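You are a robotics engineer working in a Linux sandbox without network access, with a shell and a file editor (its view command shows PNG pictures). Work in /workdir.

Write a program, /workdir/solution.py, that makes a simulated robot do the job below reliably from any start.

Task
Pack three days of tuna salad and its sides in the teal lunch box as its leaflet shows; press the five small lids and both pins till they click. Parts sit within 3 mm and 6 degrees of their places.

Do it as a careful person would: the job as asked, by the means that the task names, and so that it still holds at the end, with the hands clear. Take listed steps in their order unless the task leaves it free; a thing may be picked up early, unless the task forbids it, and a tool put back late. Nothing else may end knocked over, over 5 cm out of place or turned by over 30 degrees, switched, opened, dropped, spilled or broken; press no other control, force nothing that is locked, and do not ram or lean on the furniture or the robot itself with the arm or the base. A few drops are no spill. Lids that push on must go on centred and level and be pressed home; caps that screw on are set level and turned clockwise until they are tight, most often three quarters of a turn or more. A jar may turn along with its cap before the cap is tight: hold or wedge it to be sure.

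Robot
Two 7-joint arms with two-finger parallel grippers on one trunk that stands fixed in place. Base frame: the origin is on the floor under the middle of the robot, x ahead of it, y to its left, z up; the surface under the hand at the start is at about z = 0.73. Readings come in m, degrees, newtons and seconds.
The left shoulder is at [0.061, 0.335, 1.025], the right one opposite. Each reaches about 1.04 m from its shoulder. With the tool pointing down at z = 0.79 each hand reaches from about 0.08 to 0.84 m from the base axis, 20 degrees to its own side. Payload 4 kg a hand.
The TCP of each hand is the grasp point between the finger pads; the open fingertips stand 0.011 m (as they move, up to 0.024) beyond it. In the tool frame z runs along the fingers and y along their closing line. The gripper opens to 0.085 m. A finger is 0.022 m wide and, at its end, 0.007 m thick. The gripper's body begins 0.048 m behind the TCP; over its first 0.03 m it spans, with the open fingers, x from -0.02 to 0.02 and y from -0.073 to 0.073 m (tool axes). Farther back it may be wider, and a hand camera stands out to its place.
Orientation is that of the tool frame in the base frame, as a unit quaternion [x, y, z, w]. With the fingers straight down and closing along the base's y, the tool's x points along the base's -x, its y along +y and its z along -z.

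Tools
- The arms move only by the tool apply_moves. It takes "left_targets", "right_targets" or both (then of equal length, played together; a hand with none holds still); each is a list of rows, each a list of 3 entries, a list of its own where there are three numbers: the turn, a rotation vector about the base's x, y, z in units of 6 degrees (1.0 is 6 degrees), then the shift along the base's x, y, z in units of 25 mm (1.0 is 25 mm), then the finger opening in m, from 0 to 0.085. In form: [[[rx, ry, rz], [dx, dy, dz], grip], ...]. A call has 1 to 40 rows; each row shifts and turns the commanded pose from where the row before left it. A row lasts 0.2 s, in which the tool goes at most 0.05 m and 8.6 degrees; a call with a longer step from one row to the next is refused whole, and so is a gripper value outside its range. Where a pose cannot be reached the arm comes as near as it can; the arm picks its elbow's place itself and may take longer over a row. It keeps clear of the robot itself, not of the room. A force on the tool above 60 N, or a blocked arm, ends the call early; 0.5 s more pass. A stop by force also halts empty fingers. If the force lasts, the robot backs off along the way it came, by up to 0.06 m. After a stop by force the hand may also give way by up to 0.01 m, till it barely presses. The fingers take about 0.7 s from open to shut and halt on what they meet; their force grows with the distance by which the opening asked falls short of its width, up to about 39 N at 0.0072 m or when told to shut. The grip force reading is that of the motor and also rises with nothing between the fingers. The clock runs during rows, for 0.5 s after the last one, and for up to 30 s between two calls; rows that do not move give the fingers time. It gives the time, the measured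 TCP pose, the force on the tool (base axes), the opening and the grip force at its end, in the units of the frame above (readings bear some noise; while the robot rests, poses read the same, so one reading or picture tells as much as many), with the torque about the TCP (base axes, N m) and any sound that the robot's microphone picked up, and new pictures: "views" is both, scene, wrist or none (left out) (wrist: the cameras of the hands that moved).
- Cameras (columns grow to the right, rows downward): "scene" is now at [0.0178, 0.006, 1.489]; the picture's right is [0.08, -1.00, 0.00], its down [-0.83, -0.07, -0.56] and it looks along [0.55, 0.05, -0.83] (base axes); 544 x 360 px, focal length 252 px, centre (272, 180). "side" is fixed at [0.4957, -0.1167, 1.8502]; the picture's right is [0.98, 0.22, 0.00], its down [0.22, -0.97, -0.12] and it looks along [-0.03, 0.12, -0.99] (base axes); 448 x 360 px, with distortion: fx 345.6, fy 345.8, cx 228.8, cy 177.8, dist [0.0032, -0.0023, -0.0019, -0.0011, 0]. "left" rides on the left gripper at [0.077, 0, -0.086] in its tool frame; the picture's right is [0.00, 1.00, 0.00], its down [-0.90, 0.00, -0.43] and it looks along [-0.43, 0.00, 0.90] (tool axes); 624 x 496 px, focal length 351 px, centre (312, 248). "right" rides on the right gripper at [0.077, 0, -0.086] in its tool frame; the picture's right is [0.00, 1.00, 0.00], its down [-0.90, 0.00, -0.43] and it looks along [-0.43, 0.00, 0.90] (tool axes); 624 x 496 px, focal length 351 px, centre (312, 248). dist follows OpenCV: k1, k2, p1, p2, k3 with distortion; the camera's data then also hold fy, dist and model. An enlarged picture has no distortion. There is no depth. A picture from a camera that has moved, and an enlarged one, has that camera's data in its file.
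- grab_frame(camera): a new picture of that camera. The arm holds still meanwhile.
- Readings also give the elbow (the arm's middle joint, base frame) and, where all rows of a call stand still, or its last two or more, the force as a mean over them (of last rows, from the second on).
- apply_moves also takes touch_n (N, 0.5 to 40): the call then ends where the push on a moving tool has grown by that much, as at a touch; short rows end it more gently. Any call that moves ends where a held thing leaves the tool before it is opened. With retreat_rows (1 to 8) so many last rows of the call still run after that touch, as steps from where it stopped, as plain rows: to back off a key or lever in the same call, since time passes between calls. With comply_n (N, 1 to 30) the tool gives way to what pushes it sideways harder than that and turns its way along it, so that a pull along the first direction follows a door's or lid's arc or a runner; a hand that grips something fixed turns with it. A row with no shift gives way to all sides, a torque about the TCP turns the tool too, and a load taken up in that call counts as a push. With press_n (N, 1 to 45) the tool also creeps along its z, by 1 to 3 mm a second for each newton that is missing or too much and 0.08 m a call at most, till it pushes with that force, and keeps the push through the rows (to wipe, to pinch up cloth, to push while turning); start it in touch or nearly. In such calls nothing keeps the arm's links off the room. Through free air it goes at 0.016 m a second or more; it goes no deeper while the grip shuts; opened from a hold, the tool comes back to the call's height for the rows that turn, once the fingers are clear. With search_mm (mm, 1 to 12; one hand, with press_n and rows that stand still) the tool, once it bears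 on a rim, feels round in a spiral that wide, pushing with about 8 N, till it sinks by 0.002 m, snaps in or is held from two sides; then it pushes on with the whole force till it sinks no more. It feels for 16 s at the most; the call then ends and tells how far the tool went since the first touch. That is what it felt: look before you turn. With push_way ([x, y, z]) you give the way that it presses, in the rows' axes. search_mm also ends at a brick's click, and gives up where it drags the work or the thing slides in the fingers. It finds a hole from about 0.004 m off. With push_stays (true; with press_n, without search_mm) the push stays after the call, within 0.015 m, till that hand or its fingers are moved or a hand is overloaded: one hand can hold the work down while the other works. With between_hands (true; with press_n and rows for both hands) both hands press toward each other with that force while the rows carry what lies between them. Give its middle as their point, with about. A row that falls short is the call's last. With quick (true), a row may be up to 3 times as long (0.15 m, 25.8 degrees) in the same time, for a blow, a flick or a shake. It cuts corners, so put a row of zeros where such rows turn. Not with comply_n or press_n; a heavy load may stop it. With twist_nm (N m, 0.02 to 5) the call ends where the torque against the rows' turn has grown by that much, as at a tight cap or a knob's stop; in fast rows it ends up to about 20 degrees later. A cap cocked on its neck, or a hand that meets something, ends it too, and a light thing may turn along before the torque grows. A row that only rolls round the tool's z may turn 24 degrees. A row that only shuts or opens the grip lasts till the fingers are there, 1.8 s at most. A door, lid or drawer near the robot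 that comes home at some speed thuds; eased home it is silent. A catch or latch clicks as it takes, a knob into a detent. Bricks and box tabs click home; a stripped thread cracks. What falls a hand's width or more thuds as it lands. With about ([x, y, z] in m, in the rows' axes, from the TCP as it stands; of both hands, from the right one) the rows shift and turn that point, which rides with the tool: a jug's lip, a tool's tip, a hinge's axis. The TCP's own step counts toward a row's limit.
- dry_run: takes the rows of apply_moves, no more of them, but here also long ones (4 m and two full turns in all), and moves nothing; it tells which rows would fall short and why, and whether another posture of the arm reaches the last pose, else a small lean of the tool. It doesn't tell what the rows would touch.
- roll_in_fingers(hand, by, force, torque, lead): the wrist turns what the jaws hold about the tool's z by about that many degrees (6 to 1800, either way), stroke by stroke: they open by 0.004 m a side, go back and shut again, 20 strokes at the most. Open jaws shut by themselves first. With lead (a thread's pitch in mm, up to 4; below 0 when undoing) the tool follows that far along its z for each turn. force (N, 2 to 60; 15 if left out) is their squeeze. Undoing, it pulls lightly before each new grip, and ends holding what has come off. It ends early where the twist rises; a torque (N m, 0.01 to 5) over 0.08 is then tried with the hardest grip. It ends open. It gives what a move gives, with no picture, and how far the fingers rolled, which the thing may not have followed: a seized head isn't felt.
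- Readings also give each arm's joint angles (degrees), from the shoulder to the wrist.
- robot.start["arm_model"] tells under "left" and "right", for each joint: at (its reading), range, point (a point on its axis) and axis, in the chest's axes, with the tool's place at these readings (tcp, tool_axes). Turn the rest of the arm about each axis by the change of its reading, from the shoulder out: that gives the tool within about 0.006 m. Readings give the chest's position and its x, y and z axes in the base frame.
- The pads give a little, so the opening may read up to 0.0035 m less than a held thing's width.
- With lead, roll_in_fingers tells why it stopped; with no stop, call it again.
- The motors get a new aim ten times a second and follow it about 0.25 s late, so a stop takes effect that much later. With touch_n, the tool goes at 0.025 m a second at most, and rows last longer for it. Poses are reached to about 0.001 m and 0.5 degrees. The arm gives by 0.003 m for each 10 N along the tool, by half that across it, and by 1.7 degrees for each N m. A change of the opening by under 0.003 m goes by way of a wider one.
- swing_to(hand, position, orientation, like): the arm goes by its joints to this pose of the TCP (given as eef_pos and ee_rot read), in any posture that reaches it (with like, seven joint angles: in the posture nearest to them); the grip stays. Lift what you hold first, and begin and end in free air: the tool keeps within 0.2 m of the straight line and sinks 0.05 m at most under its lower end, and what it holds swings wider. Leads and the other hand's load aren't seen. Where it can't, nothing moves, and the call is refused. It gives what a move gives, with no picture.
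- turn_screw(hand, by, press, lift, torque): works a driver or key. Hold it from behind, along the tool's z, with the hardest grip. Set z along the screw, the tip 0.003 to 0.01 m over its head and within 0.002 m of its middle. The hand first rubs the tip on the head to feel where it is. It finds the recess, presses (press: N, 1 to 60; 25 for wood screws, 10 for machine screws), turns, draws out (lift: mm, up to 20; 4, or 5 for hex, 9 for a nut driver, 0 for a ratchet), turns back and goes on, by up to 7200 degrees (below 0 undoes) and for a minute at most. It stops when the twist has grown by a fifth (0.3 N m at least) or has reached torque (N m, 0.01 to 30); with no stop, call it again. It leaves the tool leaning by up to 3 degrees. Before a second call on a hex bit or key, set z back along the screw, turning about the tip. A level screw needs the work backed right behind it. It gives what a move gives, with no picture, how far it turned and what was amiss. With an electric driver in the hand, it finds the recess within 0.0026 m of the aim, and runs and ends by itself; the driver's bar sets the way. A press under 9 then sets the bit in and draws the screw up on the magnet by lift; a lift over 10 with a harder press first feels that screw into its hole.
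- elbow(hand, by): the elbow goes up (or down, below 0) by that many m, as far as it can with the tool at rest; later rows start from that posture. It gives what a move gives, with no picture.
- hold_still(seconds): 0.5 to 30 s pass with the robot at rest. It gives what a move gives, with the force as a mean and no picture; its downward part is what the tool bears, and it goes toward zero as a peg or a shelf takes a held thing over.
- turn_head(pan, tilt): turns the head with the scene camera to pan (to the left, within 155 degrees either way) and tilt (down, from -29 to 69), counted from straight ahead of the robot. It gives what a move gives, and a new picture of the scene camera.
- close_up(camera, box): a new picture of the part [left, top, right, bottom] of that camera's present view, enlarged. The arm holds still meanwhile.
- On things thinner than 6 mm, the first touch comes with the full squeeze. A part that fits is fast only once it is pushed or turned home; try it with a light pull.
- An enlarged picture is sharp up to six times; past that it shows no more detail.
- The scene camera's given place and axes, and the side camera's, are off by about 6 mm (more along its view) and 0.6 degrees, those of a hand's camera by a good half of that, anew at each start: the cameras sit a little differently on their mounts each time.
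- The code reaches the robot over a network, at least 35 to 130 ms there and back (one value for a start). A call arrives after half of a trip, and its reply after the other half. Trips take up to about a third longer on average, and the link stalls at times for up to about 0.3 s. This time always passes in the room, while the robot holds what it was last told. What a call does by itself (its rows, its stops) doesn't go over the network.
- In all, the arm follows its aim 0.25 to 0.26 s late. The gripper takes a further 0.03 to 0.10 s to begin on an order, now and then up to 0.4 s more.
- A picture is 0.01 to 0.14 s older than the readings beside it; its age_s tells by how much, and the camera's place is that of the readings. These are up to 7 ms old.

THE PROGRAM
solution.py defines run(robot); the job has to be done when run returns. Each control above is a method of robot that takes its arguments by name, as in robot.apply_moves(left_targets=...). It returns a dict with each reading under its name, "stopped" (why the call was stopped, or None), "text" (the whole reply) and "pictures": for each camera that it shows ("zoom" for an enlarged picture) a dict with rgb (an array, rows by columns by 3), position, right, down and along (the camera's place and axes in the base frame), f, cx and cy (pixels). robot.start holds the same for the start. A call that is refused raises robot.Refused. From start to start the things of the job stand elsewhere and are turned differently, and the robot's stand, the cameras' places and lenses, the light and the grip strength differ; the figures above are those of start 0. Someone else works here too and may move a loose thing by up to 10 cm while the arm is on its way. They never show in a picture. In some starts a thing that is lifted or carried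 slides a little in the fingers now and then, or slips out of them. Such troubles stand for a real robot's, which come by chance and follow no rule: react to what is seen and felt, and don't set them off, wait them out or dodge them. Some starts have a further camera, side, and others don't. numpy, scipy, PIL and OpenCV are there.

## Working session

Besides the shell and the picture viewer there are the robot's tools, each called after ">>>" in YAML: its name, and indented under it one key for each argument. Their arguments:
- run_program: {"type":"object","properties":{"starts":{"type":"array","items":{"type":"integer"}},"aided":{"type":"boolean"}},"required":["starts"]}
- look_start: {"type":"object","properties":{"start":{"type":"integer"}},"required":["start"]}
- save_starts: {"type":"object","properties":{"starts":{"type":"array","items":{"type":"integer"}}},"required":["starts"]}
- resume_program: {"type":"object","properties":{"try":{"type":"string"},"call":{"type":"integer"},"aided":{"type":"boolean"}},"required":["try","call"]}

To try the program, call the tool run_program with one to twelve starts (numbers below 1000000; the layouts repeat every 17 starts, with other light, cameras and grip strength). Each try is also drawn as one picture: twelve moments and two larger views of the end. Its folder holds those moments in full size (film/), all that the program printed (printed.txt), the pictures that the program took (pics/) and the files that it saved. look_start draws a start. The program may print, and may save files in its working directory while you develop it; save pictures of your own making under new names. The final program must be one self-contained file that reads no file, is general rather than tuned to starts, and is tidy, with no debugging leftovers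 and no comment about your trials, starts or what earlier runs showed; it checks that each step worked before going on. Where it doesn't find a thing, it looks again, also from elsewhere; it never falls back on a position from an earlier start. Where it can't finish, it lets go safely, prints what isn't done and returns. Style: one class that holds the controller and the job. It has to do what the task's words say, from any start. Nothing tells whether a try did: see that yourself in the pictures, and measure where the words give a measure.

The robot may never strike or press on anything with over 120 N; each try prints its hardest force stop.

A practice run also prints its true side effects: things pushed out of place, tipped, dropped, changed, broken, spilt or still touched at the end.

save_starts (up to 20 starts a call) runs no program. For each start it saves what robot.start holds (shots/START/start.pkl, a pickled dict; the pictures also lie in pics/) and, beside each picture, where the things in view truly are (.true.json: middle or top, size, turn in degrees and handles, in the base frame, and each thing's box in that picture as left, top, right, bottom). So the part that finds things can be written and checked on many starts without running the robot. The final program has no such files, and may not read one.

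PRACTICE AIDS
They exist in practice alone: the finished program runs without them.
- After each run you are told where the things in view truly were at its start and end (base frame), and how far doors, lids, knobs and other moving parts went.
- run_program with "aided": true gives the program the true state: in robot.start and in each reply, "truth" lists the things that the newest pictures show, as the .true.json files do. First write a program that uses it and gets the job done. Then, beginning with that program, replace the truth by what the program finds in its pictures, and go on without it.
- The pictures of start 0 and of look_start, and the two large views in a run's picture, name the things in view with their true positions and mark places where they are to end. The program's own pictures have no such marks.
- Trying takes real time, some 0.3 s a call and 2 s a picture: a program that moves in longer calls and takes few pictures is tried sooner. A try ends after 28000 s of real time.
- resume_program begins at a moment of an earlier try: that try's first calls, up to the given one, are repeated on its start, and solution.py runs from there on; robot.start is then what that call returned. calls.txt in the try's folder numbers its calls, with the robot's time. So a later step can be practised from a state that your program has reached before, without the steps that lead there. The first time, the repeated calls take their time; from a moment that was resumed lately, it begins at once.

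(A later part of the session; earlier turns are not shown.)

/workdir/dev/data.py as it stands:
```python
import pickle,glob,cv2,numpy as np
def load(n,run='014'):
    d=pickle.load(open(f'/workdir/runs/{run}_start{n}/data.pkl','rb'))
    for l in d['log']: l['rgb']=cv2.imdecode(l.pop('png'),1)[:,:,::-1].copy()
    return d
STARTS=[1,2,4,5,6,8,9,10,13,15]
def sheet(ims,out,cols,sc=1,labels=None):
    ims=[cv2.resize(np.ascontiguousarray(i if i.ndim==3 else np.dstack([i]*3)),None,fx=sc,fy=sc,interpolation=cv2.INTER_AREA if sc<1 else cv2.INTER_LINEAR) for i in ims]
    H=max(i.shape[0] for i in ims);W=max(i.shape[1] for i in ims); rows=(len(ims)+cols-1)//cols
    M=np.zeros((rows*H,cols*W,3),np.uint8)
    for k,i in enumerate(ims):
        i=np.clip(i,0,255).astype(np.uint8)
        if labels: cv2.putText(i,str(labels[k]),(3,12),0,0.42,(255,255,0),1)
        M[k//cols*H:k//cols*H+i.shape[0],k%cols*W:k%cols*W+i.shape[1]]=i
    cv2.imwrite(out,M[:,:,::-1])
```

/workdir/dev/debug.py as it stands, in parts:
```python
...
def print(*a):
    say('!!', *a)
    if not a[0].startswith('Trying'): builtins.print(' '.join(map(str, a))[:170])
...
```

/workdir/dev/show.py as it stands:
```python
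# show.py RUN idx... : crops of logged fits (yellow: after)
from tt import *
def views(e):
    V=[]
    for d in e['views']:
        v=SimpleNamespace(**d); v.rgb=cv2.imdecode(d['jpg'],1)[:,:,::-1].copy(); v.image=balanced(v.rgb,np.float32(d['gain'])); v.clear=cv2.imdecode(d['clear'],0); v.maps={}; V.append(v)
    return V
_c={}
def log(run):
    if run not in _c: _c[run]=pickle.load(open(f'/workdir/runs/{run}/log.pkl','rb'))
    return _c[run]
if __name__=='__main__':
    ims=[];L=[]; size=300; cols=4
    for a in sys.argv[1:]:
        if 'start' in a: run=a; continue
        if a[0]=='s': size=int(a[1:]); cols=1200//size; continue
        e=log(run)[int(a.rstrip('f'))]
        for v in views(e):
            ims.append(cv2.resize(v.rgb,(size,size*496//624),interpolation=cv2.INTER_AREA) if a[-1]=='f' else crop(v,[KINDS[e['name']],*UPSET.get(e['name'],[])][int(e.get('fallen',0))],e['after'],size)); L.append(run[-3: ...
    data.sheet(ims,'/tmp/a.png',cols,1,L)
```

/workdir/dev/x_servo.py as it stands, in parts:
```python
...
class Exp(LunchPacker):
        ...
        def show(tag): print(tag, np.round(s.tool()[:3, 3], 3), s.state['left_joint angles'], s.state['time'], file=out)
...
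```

```bash
cd /workdir; ls -la runs/025_start63 runs/025_start63/pics | head -30; cat runs/025_start63/printed.txt; tail -15 runs/025_start63/calls.txt; cat dev/an; dev/an runs/025_start5* runs/025_start6[012] | cut -c1-170
```

```text
runs/025_start63:
total 1720
drwxr-xr-x   4 agent agent    4096 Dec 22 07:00 .
drwxr-xr-x 103 agent agent    4096 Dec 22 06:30 ..
-rw-r--r--   1 agent agent    4513 Jan  1  1970 calls.txt
drwxr-xr-x   2 agent agent    4096 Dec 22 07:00 film
-rw-r--r--   1 agent agent 1649830 Jan  1  1970 film.png
drwxr-xr-x   2 agent agent    4096 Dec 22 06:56 pics
-rw-r--r--   1 agent agent       0 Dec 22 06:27 printed.txt
-rw-r--r--   1 agent agent   83047 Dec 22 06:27 solution.py

runs/025_start63/pics:
total 25712
drwxr-xr-x 2 agent agent   4096 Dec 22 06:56 .
drwxr-xr-x 4 agent agent   4096 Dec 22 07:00 ..
-rw-r--r-- 1 agent agent    195 Jan  1  1970 000_left.json
-rw-r--r-- 1 agent agent 382798 Jan  1  1970 000_left.png
-rw-r--r-- 1 agent agent    196 Jan  1  1970 000_right.json
-rw-r--r-- 1 agent agent 394256 Jan  1  1970 000_right.png
-rw-r--r-- 1 agent agent    194 Jan  1  1970 000_scene.json
-rw-r--r-- 1 agent agent 281103 Jan  1  1970 000_scene.png
-rw-r--r-- 1 agent agent    278 Jan  1  1970 000_side.json
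-rw-r--r-- 1 agent agent 233628 Jan  1  1970 000_side.png
-rw-r--r-- 1 agent agent    195 Jan  1  1970 003_left.json
-rw-r--r-- 1 agent agent 372709 Jan  1  1970 003_left.png
-rw-r--r-- 1 agent agent    200 Jan  1  1970 005_left.json
-rw-r--r-- 1 agent agent 338082 Jan  1  1970 005_left.png
-rw-r--r-- 1 agent agent    198 Jan  1  1970 008_left.json
-rw-r--r-- 1 agent agent 382256 Jan  1  1970 008_left.png
-rw-r--r-- 1 agent agent    199 Jan  1  1970 010_left.json
183 416.1 s grab_frame
184 418.4 s apply_moves
185 418.5 s grab_frame
186 422.0 s apply_moves
187 422.1 s grab_frame
188 424.6 s apply_moves
189 424.7 s grab_frame
190 427.2 s apply_moves
191 427.3 s grab_frame
192 429.4 s apply_moves
193 429.4 s grab_frame
194 431.8 s apply_moves
195 431.9 s grab_frame
196 434.0 s apply_moves
197 434.0 s grab_frame
#!/bin/bash
# an RUN... : only the unusual lines of traces
for r in "$@"; do echo "== $r"; W=${W:-175} /workdir/dev/lg $r | awk '
/^STEP/ {step=$0; shown=0; next}
{odd=0}
/!!|SPREAD|DRAG|dragged|NO PLAN|SKIP|INJECTED|TURN|turned|sightings|SHORT|lower False|identify|WIDE|Traceback|Error|left the tool|thud/ {odd=1}
/ sure 0\.[0-5]/ {odd=1}
/ hold / { if (match($0,/d \[[^]]*\] rot \[[^]]*\]/)) { s=substr($0,RSTART,RLENGTH); gsub(/[^-0-9. ]/," ",s); n=split(s,a," "); for(i=1;i<=n;i++) if (a[i]>4.5||a[i]<-4.5) odd=1 } }
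/ err / { if (match($0,/err \[[^]]*\]/)) { s=substr($0,RSTART,RLENGTH); gsub(/[^-0-9. ]/," ",s); n=split(s,a," "); for(i=1;i<=n;i++) if (a[i]>2||a[i]<-2) odd=1 } }
odd { if(!shown && step) {print step; shown=1}; print }'; done
== runs/025_start52
#0 identify 262s red lid [0.318, -0.164, 0.74] t31 ; tub [0.68, -0.066, 0.737] t16 ; box [0.552, 0.195, 0.742] t0 ; tier [0.574, 0.47, 0.742] t0 ; box lid [0.402, 0.47, 0
STEP tub t=189 call 75
    lower False [-0.6, 1.4, 4.1] F [0.1, -0.2, -1.4] clicked False
STEP tier t=317 call 133
    lower False [1.1, -0.3, 3.7] F [-1.7, 1.2, -0.8] clicked False
STEP red lid t=479 call 199
    lower False [1.4, 0.7, 5.1] F [-0.2, 0.0, 1.7] clicked False
STEP pin t=720 call 321
!! The lunch box is packed and pinned shut.
== runs/025_start53
#0 identify 256s orange lid [0.732, -0.241, 0.737] t13 ; red lid [0.367, -0.206, 0.739] t31 ; box [0.602, 0.095, 0.742] t0 ; tier [0.633, 0.434, 0.742] t0 ; box lid [0.45
STEP celery t=487 call 214
   #62 hold celery sure 0.58 d [0.2, -0.0, 0.4] rot [0.1, -0.4, 0.0] 
   #65 refit celery sure 0.52 like 0.93 d [0.2, -0.3, 0.1] tilt 0.7 
STEP divider t=513 call 227
   #67 hold divider sure 0.90 d [0.4, -0.3, -5.5] rot [-0.0, -0.0, -0.1] 
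STEP pin t=674 call 307
!! The lunch box is packed and pinned shut.
== runs/025_start54
#0 identify 239s box [0.598, 0.209, 0.742] t0 ; tier [0.619, 0.484, 0.742] t0 ; box lid [0.447, 0.483, 0.742] t0 ; ice pack [0.484, 0.233, 0.742] t0 ; crackers [0.428, 0.
STEP ice pack t=53 call 33
    lower False [-0.4, -0.5, 6.0] F [-0.2, 1.3, -2.6] clicked False
STEP tier t=322 call 143
    lower False [0.2, -0.2, 2.9] F [-1.1, 1.0, 0.9] clicked False
STEP divider t=536 call 246
    lower False [-0.9, 0.1, 43.2] F [1.1, -0.1, 1.5] clicked False
    lower False [-0.6, 0.5, 42.7] F [0.0, -0.1, 0.3] clicked False
STEP pin t=704 call 336
!! The lunch box is packed and pinned shut.
== runs/025_start55
#0 identify 337s red lid [0.419, -0.196, 0.74] t33 ; mustard [0.746, -0.342, 0.744] t81 ; box [0.652, 0.096, 0.742] t0 ; tier [0.669, 0.459, 0.742] t0 ; box lid [0.48, 0.
STEP mustard t=362 call 161
   #41 refit mustard sure 0.53 like 0.11 d [-0.1, 0.3, 0.2] tilt 82.2 
STEP divider t=602 call 253
   #73 hold divider sure 0.88 d [-0.9, -0.1, 5.3] rot [0.0, 0.5, 0.0] 
STEP crackers t=678 call 288
   #80 refit crackers sure 0.14 like 0.15 d [0.2, -0.5, -0.0] tilt 0.2 
!! Trying again: the crackers isn't where it was.
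    sightings upright ['1.22/0.81 [0.513, 0.035, 0.743] t0']
    sightings fallen ['1.10/0.67 [0.513, 0.037, 0.746] t7']
#81 identify 7s crackers [0.513, 0.035, 0.742] t0 
STEP pin t=810 call 355
!! The lunch box is packed and pinned shut.
== runs/025_start56
#0 identify 200s onion [0.767, -0.135, 0.744] t82 ; box [0.64, 0.153, 0.742] t0 ; tier [0.659, 0.428, 0.742] t0 ; box lid [0.484, 0.46, 0.742] t0 ; ice pack [0.525, 0.177
STEP tub t=149 call 60
   #13 hold tub sure 0.86 d [-1.2, -0.0, 6.3] rot [0.1, -0.1, -0.0] 
STEP pin t=778 call 329
!! The lunch box is packed and pinned shut.
== runs/025_start57
#0 identify 230s box lid [0.397, 0.5, 0.741] t4 ; orange lid [0.368, -0.268, 0.736] t13 ; red lid [0.37, -0.139, 0.742] t37 ; box [0.593, 0.161, 0.742] t0 ; tier [0.632, 
STEP onion t=478 call 208
    lower False [-0.1, 0.4, 3.7] F [-0.3, -0.9, -0.8] clicked False
STEP pin t=705 call 319
!! The lunch box is packed and pinned shut.
== runs/025_start58
#0 identify 435s box lid [0.422, 0.551, 0.741] t3 ; box [0.6, 0.196, 0.742] t0 ; tier [0.623, 0.471, 0.742] t0 ; ice pack [0.486, 0.221, 0.742] t0 ; crackers [0.43, 0.096
STEP ice pack t=54 call 33
   #2 refit ice pack sure 0.11 like -0.33 d [3.2, 0.5, 0.0] tilt 1.1 
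!! Trying again: the ice pack isn't where it was.
    sightings upright ['1.52/0.86 [0.47, 0.276, 0.742] t1']
    sightings fallen []
#3 identify 61s ice pack [0.47, 0.276, 0.742] t0 
STEP onion t=527 call 229
   #61 refit onion sure 0.56 like 0.79 d [0.4, 0.1, -0.1] tilt 0.8 
STEP divider t=593 call 257
   #72 hold divider sure 0.90 d [-0.1, -0.1, 5.1] rot [0.0, -0.0, 0.1] 
STEP pin t=744 call 336
!! The lunch box is packed and pinned shut.
== runs/025_start59
#0 identify 186s tub [0.769, -0.181, 0.738] t17 ; celery [0.707, -0.333, 0.743] t81 ; box [0.679, 0.128, 0.742] t0 ; tier [0.661, 0.383, 0.742] t0 ; box lid [0.489, 0.382
STEP tub t=116 call 47
   #11 hold tub sure 0.57 d [-0.3, -0.0, -0.4] rot [0.0, 0.5, -0.0] 
STEP tub t=243 call 101
      call 121 row 17 (left hand): the held thing left the tool; the commanded pose is now the measured one | F [0.2, -0.5, 0.0]
!! Trying again: the tub slipped out of the fingers.
    sightings upright ['0.82/0.79 [0.624, 0.034, 0.801] t1']
    sightings upright ['0.97/0.79 [0.624, 0.034, 0.801] t1']
    sightings fallen ['0.75/0.54 [0.628, 0.037, 0.798] t15', '0.54/0.52 [0.657, 0.137, 0.809] t62']
#27 identify 44s tub [0.624, 0.035, 0.801] t0 
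STEP tier t=510 call 202
      call 212 row 8 (left hand): the held thing left the tool; the commanded pose is now the measured one | F [-1.5, -5.5, 0.3]
   SHORT travel 113.1mm 2.1deg left [0.61, 0.123, 0.867] h-87 l0 at [0.602, 0.236, 0.864] h-89 l0 strain 0.00 [-10.2, 47.9, -37.5, 78.4, 29.8, 63.6, 57.7] w 0.0
!! Trying again: the tier slipped out of the fingers.
    sightings upright ['1.42/0.74 [0.631, 0.379, 0.744] t2']
#50 identify 22s tier [0.631, 0.379, 0.744] t2 
      call 238 row 7 (left hand): the held thing left the tool; the commanded pose is now the measured one | F [-1.2, -7.0, -0.4]
   SHORT travel 163.8mm 2.5deg left [0.61, 0.125, 0.869] h-87 l0 at [0.58, 0.286, 0.867] h-89 l2 strain 0.00 [-11.7, 42.8, -27.8, 83.3, 20.4, 60.5, 68.6] w 0.0002
!! Trying again: the tier slipped out of the fingers.
    sightings upright ['1.46/0.75 [0.627, 0.377, 0.747] t5']
#53 identify 26s tier [0.627, 0.377, 0.747] t5 
STEP onion t=826 call 339
   #86 refit onion sure 0.59 like 0.59 d [-0.0, -0.2, 0.0] tilt 1.0 
STEP pin t=1088 call 459
   #112 refit pin sure 0.58 like 0.64 d [-1.3, -0.6, 0.0] tilt 1.2 
   #113 hold pin sure 0.58 d [0.4, -0.1, 0.4] rot [-0.8, -0.1, -0.2] 
!! The lunch box is packed and pinned shut.
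== runs/025_start60
#0 identify 244s red lid [0.37, -0.191, 0.741] t35 ; celery [0.41, -0.239, 0.744] t81 ; box [0.602, 0.195, 0.742] t0 ; tier [0.624, 0.47, 0.742] t0 ; box lid [0.452, 0.47
STEP pin t=758 call 331
!! The lunch box is packed and pinned shut.
== runs/025_start61
#0 identify 230s red lid [0.266, -0.169, 0.736] t20 ; tub [0.632, -0.02, 0.737] t16 ; box [0.502, 0.245, 0.742] t0 ; tier [0.524, 0.52, 0.742] t0 ; box lid [0.352, 0.52, 
STEP red lid t=384 call 173
!! Trying again: the fingers didn't get hold of the red lid.
   #49 refit red lid sure 0.15 like 0.03 d [-2.0, 0.3, 0.2] tilt 18.9 
!! Trying again: the red lid isn't where it was.
    sightings upright ['1.60/0.92 [0.27, -0.252, 0.729] t1']
    sightings fallen []
#50 identify 9s red lid [0.269, -0.252, 0.73] t0 
STEP crackers t=630 call 283
   #78 hold crackers sure 0.90 d [-0.0, -0.2, 4.9] rot [-1.3, 2.5, 0.3] 
STEP pin t=726 call 330
!! The lunch box is packed and pinned shut.
== runs/025_start62
#0 identify 252s red lid [0.729, -0.053, 0.735] t19 ; box [0.602, 0.245, 0.742] t0 ; tier [0.624, 0.52, 0.742] t0 ; box lid [0.452, 0.52, 0.742] t0 ; ice pack [0.488, 0.2
STEP tub t=141 call 60
    lower False [1.0, -1.4, 3.9] F [-0.8, -0.2, -0.1] clicked False
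STEP red lid t=420 call 188
   #56 refit mustard sure 0.00 like 0.00 d [0.0, 0.0, 0.0] tilt 0.0 
STEP pin t=683 call 319
!! The lunch box is packed and pinned shut.
```

View /workdir/runs/025_start63/film.png

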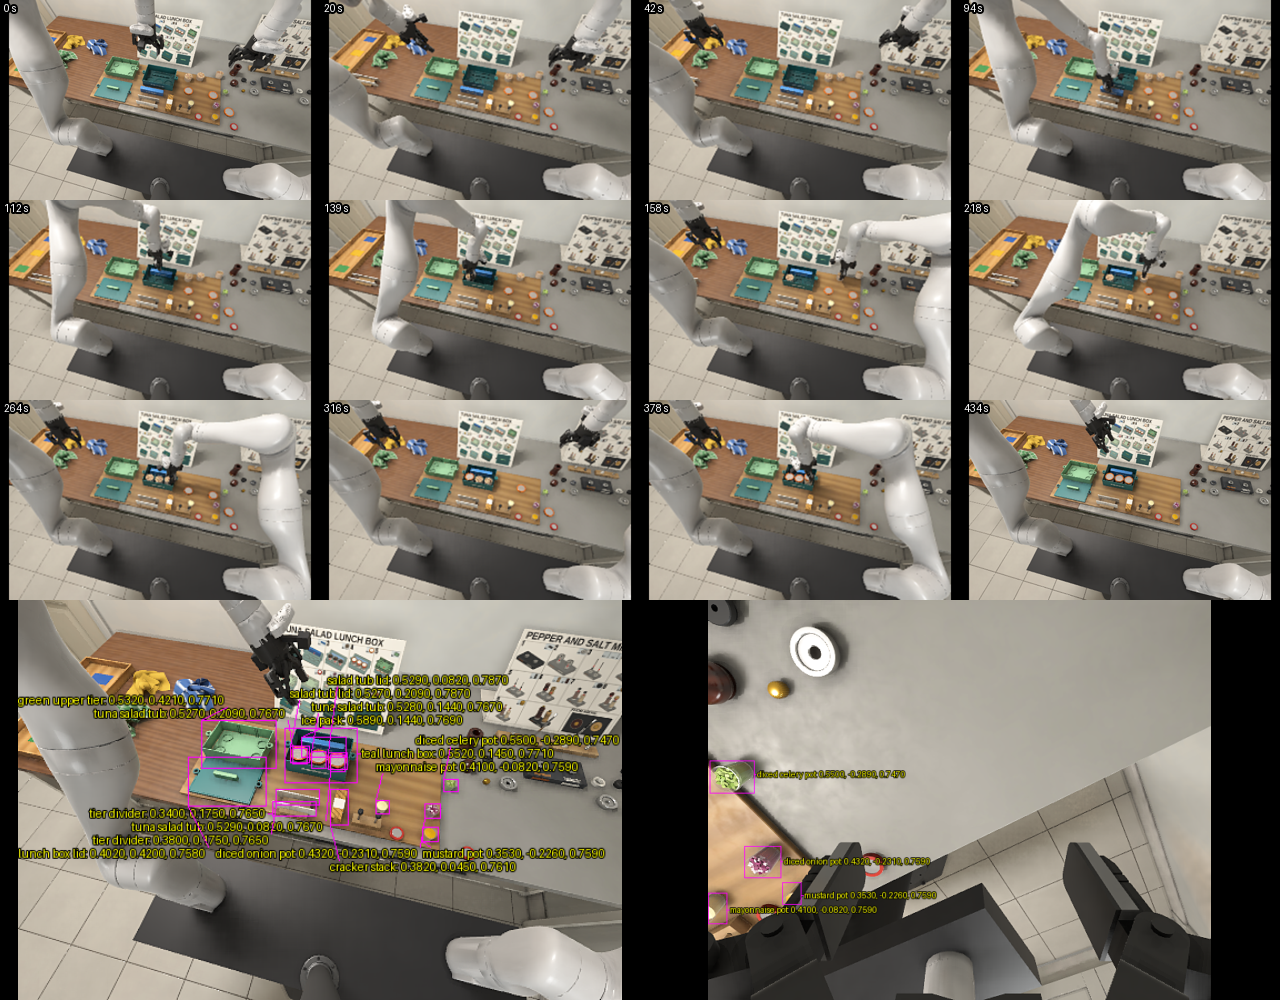

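```bash
cd /workdir; free -m; cat /sys/fs/cgroup/memory.max /sys/fs/cgroup/memory.events /sys/fs/cgroup/memory.peak 2>&1; dmesg 2>&1 | tail -5; ulimit -a | grep -i "mem\|cpu"; grep -h "^END" runs/025_*/trace.txt; ls -la --time-style=full-iso runs/025_*/trace.txt | awk '{print $7,$9}'; ls runs/025_start63/pics | tail -18 | grep png; cat runs/025_start63/pics/19[67]*.json; cat dev/t31.py
```

```text
               total        used        free      shared  buff/cache   available
Mem:            3987         357        3542          13         319        3629
Swap:              0           0           0
cat: /sys/fs/cgroup/memory.max: No such file or directory
cat: /sys/fs/cgroup/memory.events: No such file or directory
cat: /sys/fs/cgroup/memory.peak: No such file or directory
bash: line 210: dmesg: command not found
max locked memory           (kbytes, -l) 8192
max memory size             (kbytes, -m) unlimited
cpu time                   (seconds, -t) unlimited
virtual memory              (kbytes, -v) unlimited
END t=758 pictures 81 cpu 159
END t=714 pictures 77 cpu 164
END t=739 pictures 84 cpu 154
END t=848 pictures 92 cpu 202
END t=817 pictures 84 cpu 189
END t=743 pictures 81 cpu 153
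END t=780 pictures 89 cpu 232
END t=1128 pictures 126 cpu 297
END t=795 pictures 83 cpu 181
END t=762 pictures 87 cpu 153
END t=716 pictures 81 cpu 155
07:20:13.445938707 runs/025_start52/trace.txt
07:19:45.934269000 runs/025_start53/trace.txt
07:19:17.718361753 runs/025_start54/trace.txt
07:25:29.653547404 runs/025_start55/trace.txt
07:22:02.890088099 runs/025_start56/trace.txt
07:20:22.064457499 runs/025_start57/trace.txt
07:23:02.913736451 runs/025_start58/trace.txt
07:36:52.917570952 runs/025_start59/trace.txt
07:23:43.562662223 runs/025_start60/trace.txt
07:21:19.648881339 runs/025_start61/trace.txt
07:18:30.749634282 runs/025_start62/trace.txt
207_left.png
213_left.png
215_left.png
218_left.png
220_left.png
222_left.png
224_left.png
226_left.png
228_left.png
# t31.py RUN IDX KIND [x y z]: replay a logged re-survey; show crops round a point
from t14 import *
import show
def setup(run,idx):
    e=show.log(run)[idx]; V=show.views(e); j=job(); j.floors=tuple(e['floors']); j.stack=[]
    for t,(n,p,k,st,fa) in zip(j.things,e['things']):
        t.pose,t.known=p,k; t.shape=[KINDS[n],*UPSET.get(n,[])][int(fa)]
        if st: j.stack.append(t)
    for i,p in e['before']: j.things[i].pose,j.things[i].known,j.things[i].shape=p,False,KINDS[j.things[i].name]
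    return j,V
if __name__=='__main__':
    j,V=setup(sys.argv[1],int(sys.argv[2])); name=sys.argv[3]; w=[t for t in j.things if t.name==name and not t.known][0]
    floors=tuple(np.arange(j.floors[0], solid(j.top())[:,2].max()+0.007,0.012))
    for form in (KINDS[name],*UPSET.get(name,[]))[int(os.environ.get('FROM',0)):]:
        if not form: continue
        sunk={f+form.radius-form.marks[0][2][0,2] for f in floors if form.heart}
        for rough in islice(colour_peaks(V,form,(w.pose[:3,3],0.28),{*floors,*sunk}),form.count+6):
            s=''
            if j.is_vacant(form,rough):
                pose,sure=measure(V,form,rough,floors,True); s=(pose[:3,3].round(3).tolist(),round(tilt(pose)),round(float(sure),2),round(likeness(V,form,pose),2))
            print(rough[:3,3].round(3),len(showing(V,upper_middle(form,rough)[:3,3])),round(likeness(V,form,rough),2),s)
        print()
    if sys.argv[4:]:
        p=np.array(list(map(float,sys.argv[4:7]))); ims=[]; col=KINDS[name].marks[0][0]
        for v in showing(V,p)[:6]:
            c=project(v,p); r=0.07*v.f/((p-v.pose[:3,3])@v.pose[:3,2]); M=np.array([[100/r,0,100-c[0]*100/r],[0,100/r,100-c[1]*100/r]])
            ims.append(np.vstack([cv2.warpAffine(np.uint8(np.clip(v.image,0,255)),M,(200,200)),np.dstack([cv2.warpAffine(colour_map(v,col)*255,M,(200,200))]*3)]))
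        cv2.imwrite('/tmp/a.png',np.hstack(ims)[:,:,::-1])cat: 'runs/025_start63/pics/19[67]*.json': No such file or directory
```

```bash
cd /workdir; grep -h "hold tier" runs/025_*/trace.txt | cut -c1-90; grep -h -A3 "plan tier" runs/025_*/trace.txt | grep width; dev/st runs/025_start59 tier 1 40 2>/dev/null | cut -c1-160 || true; grep -n "maps" dev/*.py | cut -c1-120
```

```text
   #38 hold tier sure 0.82 d [-0.2, -0.3, -0.5] rot [0.4, 0.0, -0.0] 
   #39 hold tier sure 0.82 d [0.1, -0.0, -0.4] rot [0.1, 0.0, 0.0] 
   #36 hold tier sure 0.91 d [0.0, 0.4, 0.0] rot [-0.6, 0.7, 0.1] 
   #41 hold tier sure 0.93 d [-0.1, -0.3, -2.4] rot [0.8, -0.4, -0.1] 
   #42 hold tier sure 0.93 d [0.0, -0.1, -0.0] rot [0.0, 0.0, 0.0] 
   #39 hold tier sure 0.77 d [0.3, 0.1, -1.5] rot [-1.0, 0.1, 0.1] 
   #36 hold tier sure 0.85 d [0.0, 0.4, -0.1] rot [-0.5, 0.3, -0.1] 
   #36 hold tier sure 0.85 d [-1.9, 0.4, 3.0] rot [-0.1, 2.9, 0.1] 
   #38 hold tier sure 0.85 d [0.1, 0.4, 4.1] rot [-0.5, 0.3, 0.1] 
   #56 hold tier sure 0.74 d [0.0, 0.2, -1.1] rot [-0.9, -0.1, 0.1] 
   #39 hold tier sure 0.95 d [0.4, 0.5, -2.4] rot [-0.7, -0.1, -0.0] 
   #36 hold tier sure 0.92 d [0.1, 0.2, -2.1] rot [-0.9, -0.4, 0.0] 
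   #41 hold tier sure 0.94 d [0.1, -0.2, -1.8] rot [0.9, -0.0, -0.0] 
    width 0.0027 30.2
    width 0.0028 27.8
    width 0.0026 33.0
    width 0.0026 33.3
    width 0.0027 24.4
    width 0.0027 30.5
    width 0.0027 35.3
    width 0.0029 28.4
    width 0.0029 28.0
    width 0.0028 28.2
    width 0.0029 33.7
    width 0.0026 34.5
    width 0.0027 31.5
dev/p2_vision.py:26:    if not view.maps:
dev/p2_vision.py:31:        view.maps["hsv"] = np.int16(np.dstack([hsv, cv2.GaussianBlur(grain, (0, 0), 2)]) * 50)
dev/p2_vision.py:32:    if colour not in view.maps:
dev/p2_vision.py:34:        view.maps[colour] = 1 & np.bitwise_or(*(cv2.inRange(view.maps["hsv"], low + lap, high + lap)
dev/p2_vision.py:36:    return view.maps[colour]
dev/p3_job.py:151:        view.clear, view.maps = np.ones(view.rgb.shape[:2], np.uint8), {}
dev/p3_job.py:218:        """Calibrates the cameras, finds the parts, and maps the board and whatever else stands around
dev/show.py:6:        v=SimpleNamespace(**d); v.rgb=cv2.imdecode(d['jpg'],1)[:,:,::-1].copy(); v.image=balanced(v.rgb,np
dev/t13.py:15:            vals.append(np.median(v.maps['hsv'][P[:,1],P[:,0]].astype(float),axis=0))
dev/t14.py:24:        v=SimpleNamespace(**d); v.rgb=cv2.imdecode(d['jpg'],1)[:,:,::-1].copy(); v.image=balanced(v.rgb,np
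dev/t28.py:9:    h=cv2.warpAffine(np.float32(v.maps['hsv'])/50,M,(200,200)); print(v.hand,h[100,100].round(2),np.percent
dev/t29.py:10:            colour_map(v,'red'); at=project(v,pts).round().astype(int); ok=(at>=0).all(1)&(at<(624,496)).a
dev/t30.py:15:                S.append(v.maps['hsv'][at[:,1],at[:,0]]/50); hit.append(m[at[:,1],at[:,0]])
dev/t32.py:8:            o.append(np.median(v.maps['hsv'][at[:,1],at[:,0]]/50,axis=0).round(2) if len(at) else None)
dev/t6.py:8:    for v in V: v.maps={}
dev/t7.py:6:    for v in V: v.maps={}
```

```bash
cd /workdir; ls runs/025_start52/film; python3 - <<'EOF'
import cv2,glob,numpy as np
ims=[]
for n in (52,55,59,61):
    f=sorted(glob.glob(f'runs/025_start{n}/pics/*.png'))[-1]; ims.append(cv2.imread(f))
cv2.imwrite('/tmp/a.png',np.vstack([np.hstack(ims[:2]),np.hstack(ims[2:])]))
EOF
grep -h -B1 -A0 "lower True" runs/025_*/trace.txt | grep -A1 "pin\|refit box lid" | grep lower | cut -c1-100; grep -h "heard" runs/025_start52/trace.txt | grep -v None | cut -c1-150
```

```text
00_0s.png
01_26s.png
02_56s.png
03_109s.png
04_147s.png
05_195s.png
06_261s.png
07_324s.png
08_402s.png
09_511s.png
10_638s.png
11_758s.png
      call 106 heard snap | stopped in row 8 (left hand): the force on the tool changed by as much as was asked; the commanded pose now lies on the ro
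      call 118 heard snap | stopped in row 8 (left hand): the force on the tool changed by as much as was asked; the commanded pose now lies on the ro
      call 131 heard snap | stopped in row 8 (right hand): the force on the tool changed by as much as was asked; the commanded pose now lies on the r
      call 197 heard snap | stopped in row 7 (left hand): the force on the tool changed by as much as was asked; the commanded pose now lies on the ro
      call 214 heard snap | stopped in row 9 (left hand): the force on the tool changed by as much as was asked; the commanded pose now lies on the ro
      call 319 heard snap | stopped in row 13 (left hand): the force on the tool changed by as much as was asked; the commanded pose now lies on the r
      call 332 heard snap | stopped in row 13 (left hand): the force on the tool changed by as much as was asked; the commanded pose now lies on the r
```

View /workdir/runs/025_start59/film.png

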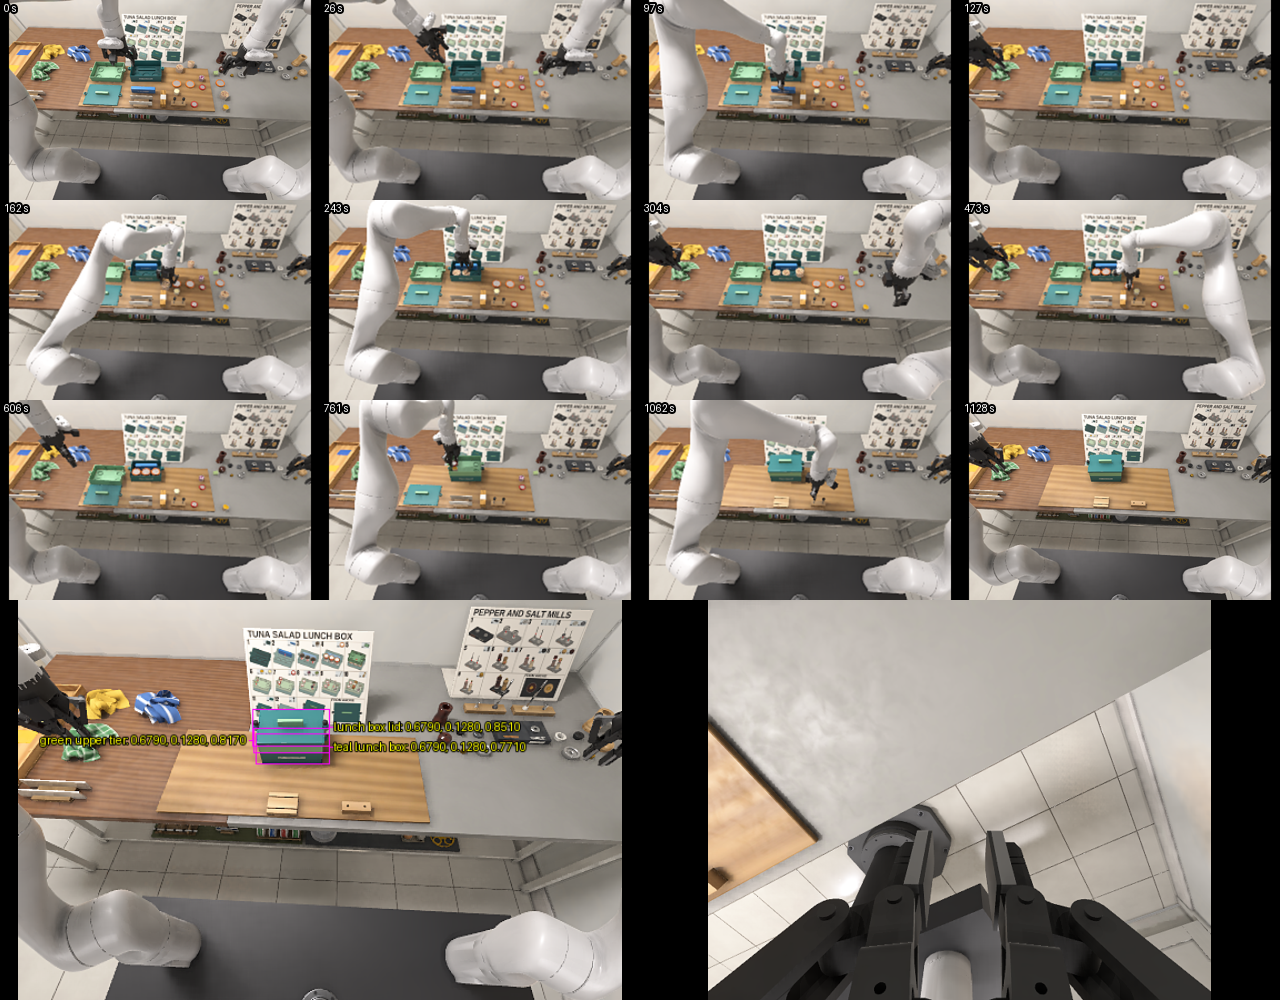

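```bash
cd /workdir/dev; export OMP_NUM_THREADS=1; cat > t35.py <<'EOF'
from t14 import *
import show
rows=[]
for run in ('025_start52','025_start53'):
    L=show.log(run); e=[q for q in L if q['tag']=='refit' and q['name']=='tier']
    ims=[]
    for q in (e[0],e[1],e[2]):
        v=show.views(q)[0]; ims.append(cv2.resize(v.rgb,(520,413)))
    rows.append(np.hstack(ims))
cv2.imwrite('/tmp/a.png',np.vstack(rows)[:,:,::-1])
EOF
python3 t35.py; ls ../shots/2/pics; python3 -c "
import json;j=json.load(open('/workdir/shots/2/pics/000_scene.true.json'));print(type(j), (list(j.keys()) if isinstance(j,dict) else ''));L=j if isinstance(j,list) else j['things']
for q in L[:7]: print(q)"
```

```text
000_left.json
000_left.png
000_left.true.json
000_right.json
000_right.png
000_right.true.json
000_scene.json
000_scene.png
000_scene.true.json
000_side.json
000_side.png
000_side.true.json
<class 'dict'> ['time_s', 'things']
{'name': 'teal lunch box', 'centre': [0.602, 0.095, 0.771], 'size': [0.239, 0.14, 0.058], 'yaw': -90.0, 'tilt': 0, 'foot_top_z': [0.742, 0.8], 'box': [246, 129, 315, 177]}
{'name': 'ice pack', 'centre': [0.488, 0.12, 0.764], 'size': [0.15, 0.024, 0.044], 'yaw': -90.0, 'tilt': 0, 'foot_top_z': [0.742, 0.786], 'box': [244, 169, 290, 188]}
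{'name': 'tuna salad tub', 'centre': [0.628, -0.087, 0.762], 'size': [0.054, 0.054, 0.041], 'yaw': -102.0, 'tilt': 0, 'foot_top_z': [0.742, 0.783], 'box': [324, 146, 340, 164]}
{'name': 'tuna salad tub', 'centre': [0.652, -0.178, 0.762], 'size': [0.054, 0.054, 0.041], 'yaw': -90.0, 'tilt': 0, 'foot_top_z': [0.742, 0.783], 'box': [350, 144, 368, 163]}
{'name': 'tuna salad tub', 'centre': [0.652, -0.266, 0.762], 'size': [0.054, 0.054, 0.041], 'yaw': -90.0, 'tilt': 0, 'foot_top_z': [0.742, 0.783], 'box': [375, 148, 394, 166]}
{'name': 'green upper tier', 'centre': [0.633, 0.434, 0.765], 'size': [0.239, 0.14, 0.047], 'yaw': 91.0, 'tilt': 0, 'foot_top_z': [0.742, 0.789], 'box': [156, 113, 223, 155]}
{'name': 'tier divider', 'centre': [0.39, 0.125, 0.765], 'size': [0.003, 0.133, 0.039], 'yaw': 0.0, 'tilt': 0, 'foot_top_z': [0.746, 0.785], 'box': [237, 197, 280, 211]}
```

View /tmp/a.png

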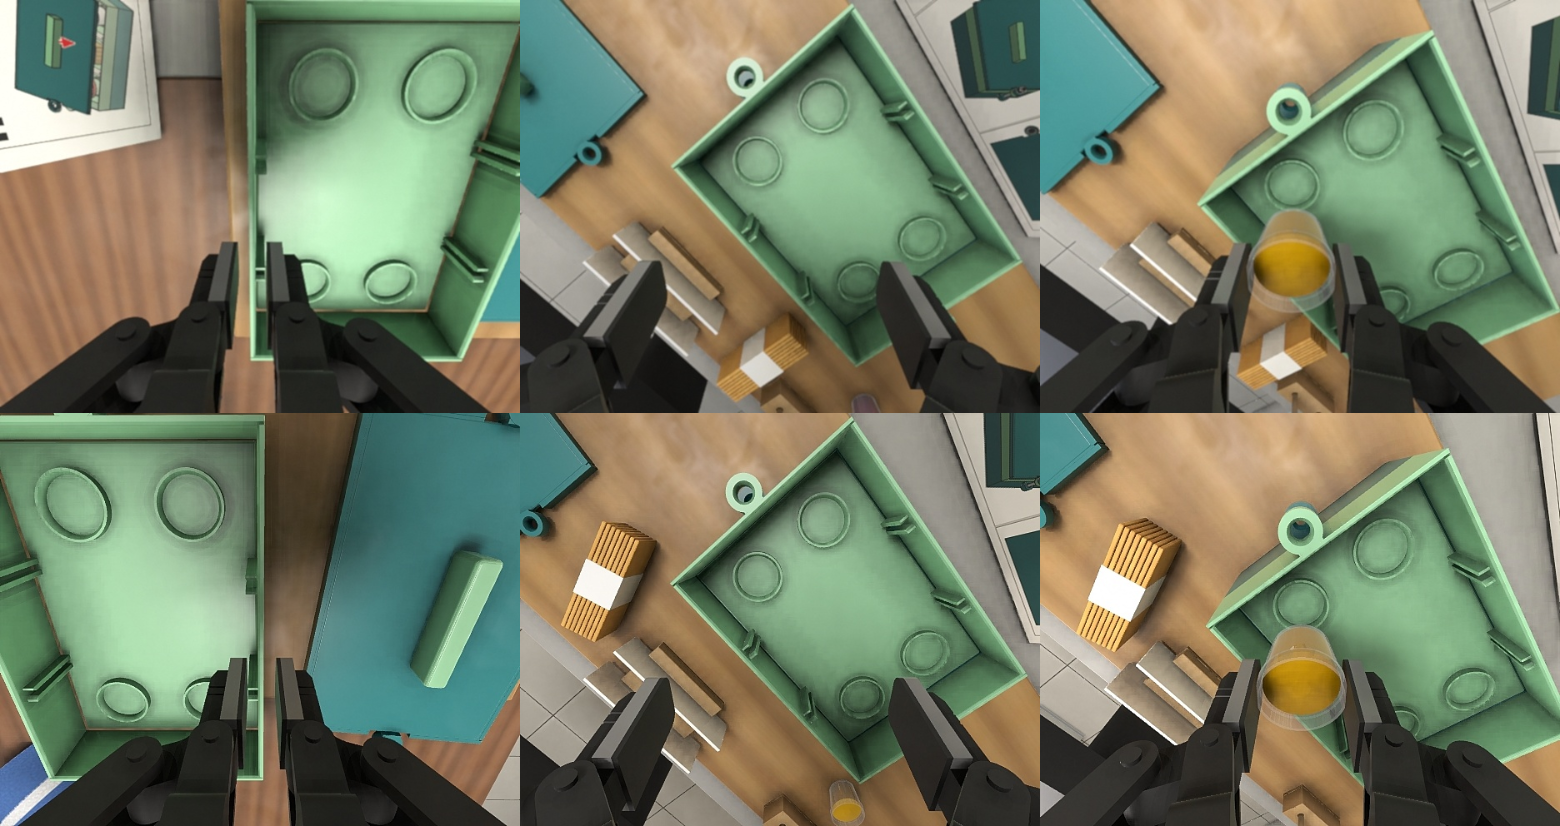

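```bash
cd /workdir; cat dev/drops_summary.py dev/st; python3 dev/drops_summary.py '023_*' | grep -i "pin\|divider\|ice" | cut -c1-200
```

```text
import sys,re,glob
for r in sorted(sum((glob.glob('/workdir/runs/%s/trace.txt'%a) for a in sys.argv[1:]),[])):
    T=open(r).read().split('\nSTEP ')[1:]
    for s in T:
        if 'INJECTED' in s or 'SKIP' in s or 'slipped' in s:
            name=s.split(' t=')[0]; ids=re.findall(r'identify \d+s ([^;\n]*)',s); first=re.sub(r' err.*','',ids[0].replace(name+' ','')).replace(', ',',').replace('0.','.') if ids else ''
            ok='  done' in s
            if ok and s.count('  plan')<=3 and not 'TURN' in s and len(ids)<2 and re.search(r't[0-9] ?$',first): continue
            print(r.split('/')[-2][-2:],name,'OK' if ok else 'FAIL','plans',s.count('  plan'),'turn',s.count('TURN'),s.count('turned over'),'drag',s.count('DRAG'),'ids',len(ids),'|',first)
#!/bin/bash
# st RUN NAME [nth] [maxlines]: trace of one step, compact
W=${W:-150} /workdir/dev/lg /workdir/runs/$1 | awk -v n="STEP $2 t" -v k=${3:-1} '/^STEP/{p=0; if (index($0,n)==1 && ++c==k) p=1} p' | grep -v -e "carry at" -e "sightings .* \[\]" -e "^!! Trying again: the .* slipped" -e "SHORT travel [0-9]\.[0-9]mm" | sed -e 's/^ *//' -e 's/, /,/g' -e 's/0\.\([0-9][0-9][0-9]*\)/.\1/g' -e 's/ (.*s) t=.*//' -e 's/ -> .* FINAL/ F/' -e 's/ strain.*//' -e 's/!! Trying again: /!! /' | head -${4:-60}
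35 ice pack FAIL plans 12 turn 0 0 drag 3 ids 4 | FALLEN [.458,.222,.742] t0
35 divider OK plans 3 turn 0 0 drag 0 ids 2 | [.367,.223,.747] t8
36 ice pack FAIL plans 4 turn 0 0 drag 8 ids 9 | FALLEN [.517,.12,.759] t50
36 pin FAIL plans 5 turn 0 0 drag 0 ids 4 | [.468,-.086,.75] t89 
44 ice pack FAIL plans 5 turn 1 1 drag 7 ids 8 | FALLEN [.415,.269,.757] t43
44 divider OK plans 4 turn 2 1 drag 0 ids 2 | FALLEN [.294,.275,.755] t0
44 pin OK plans 9 turn 0 0 drag 0 ids 1 | [.343,.048,.744] t85 
45 divider FAIL plans 12 turn 2 0 drag 0 ids 2 | FALLEN [.411,.277,.756] t0
45 pin FAIL plans 11 turn 0 0 drag 3 ids 2 | MISSING
46 divider OK plans 4 turn 2 1 drag 0 ids 1 | FALLEN [.367,.179,.756] t0
47 ice pack FAIL plans 1 turn 0 0 drag 11 ids 11 | [.437,.315,.753] t70
47 pin FAIL plans 12 turn 0 0 drag 1 ids 5 | [.349,.122,.75] t91 
48 ice pack OK plans 3 turn 0 0 drag 0 ids 2 | [.431,.224,.742] t0
48 divider OK plans 3 turn 2 1 drag 0 ids 1 | FALLEN [.342,.232,.756] t0
48 pin FAIL plans 1 turn 0 0 drag 0 ids 3 | MISSING
49 divider FAIL plans 12 turn 0 0 drag 0 ids 2 | FALLEN [.504,.185,.742] t0
49 pin FAIL plans 12 turn 0 0 drag 1 ids 20 | [.53,.154,.745] t85 
50 pin OK plans 6 turn 0 0 drag 1 ids 2 | [.359,.044,.75] t90 
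51 divider FAIL plans 6 turn 0 0 drag 6 ids 8 | [.414,.098,.837] t0 
51 pin FAIL plans 12 turn 0 0 drag 1 ids 4 | [.564,.152,.84] t87 
```

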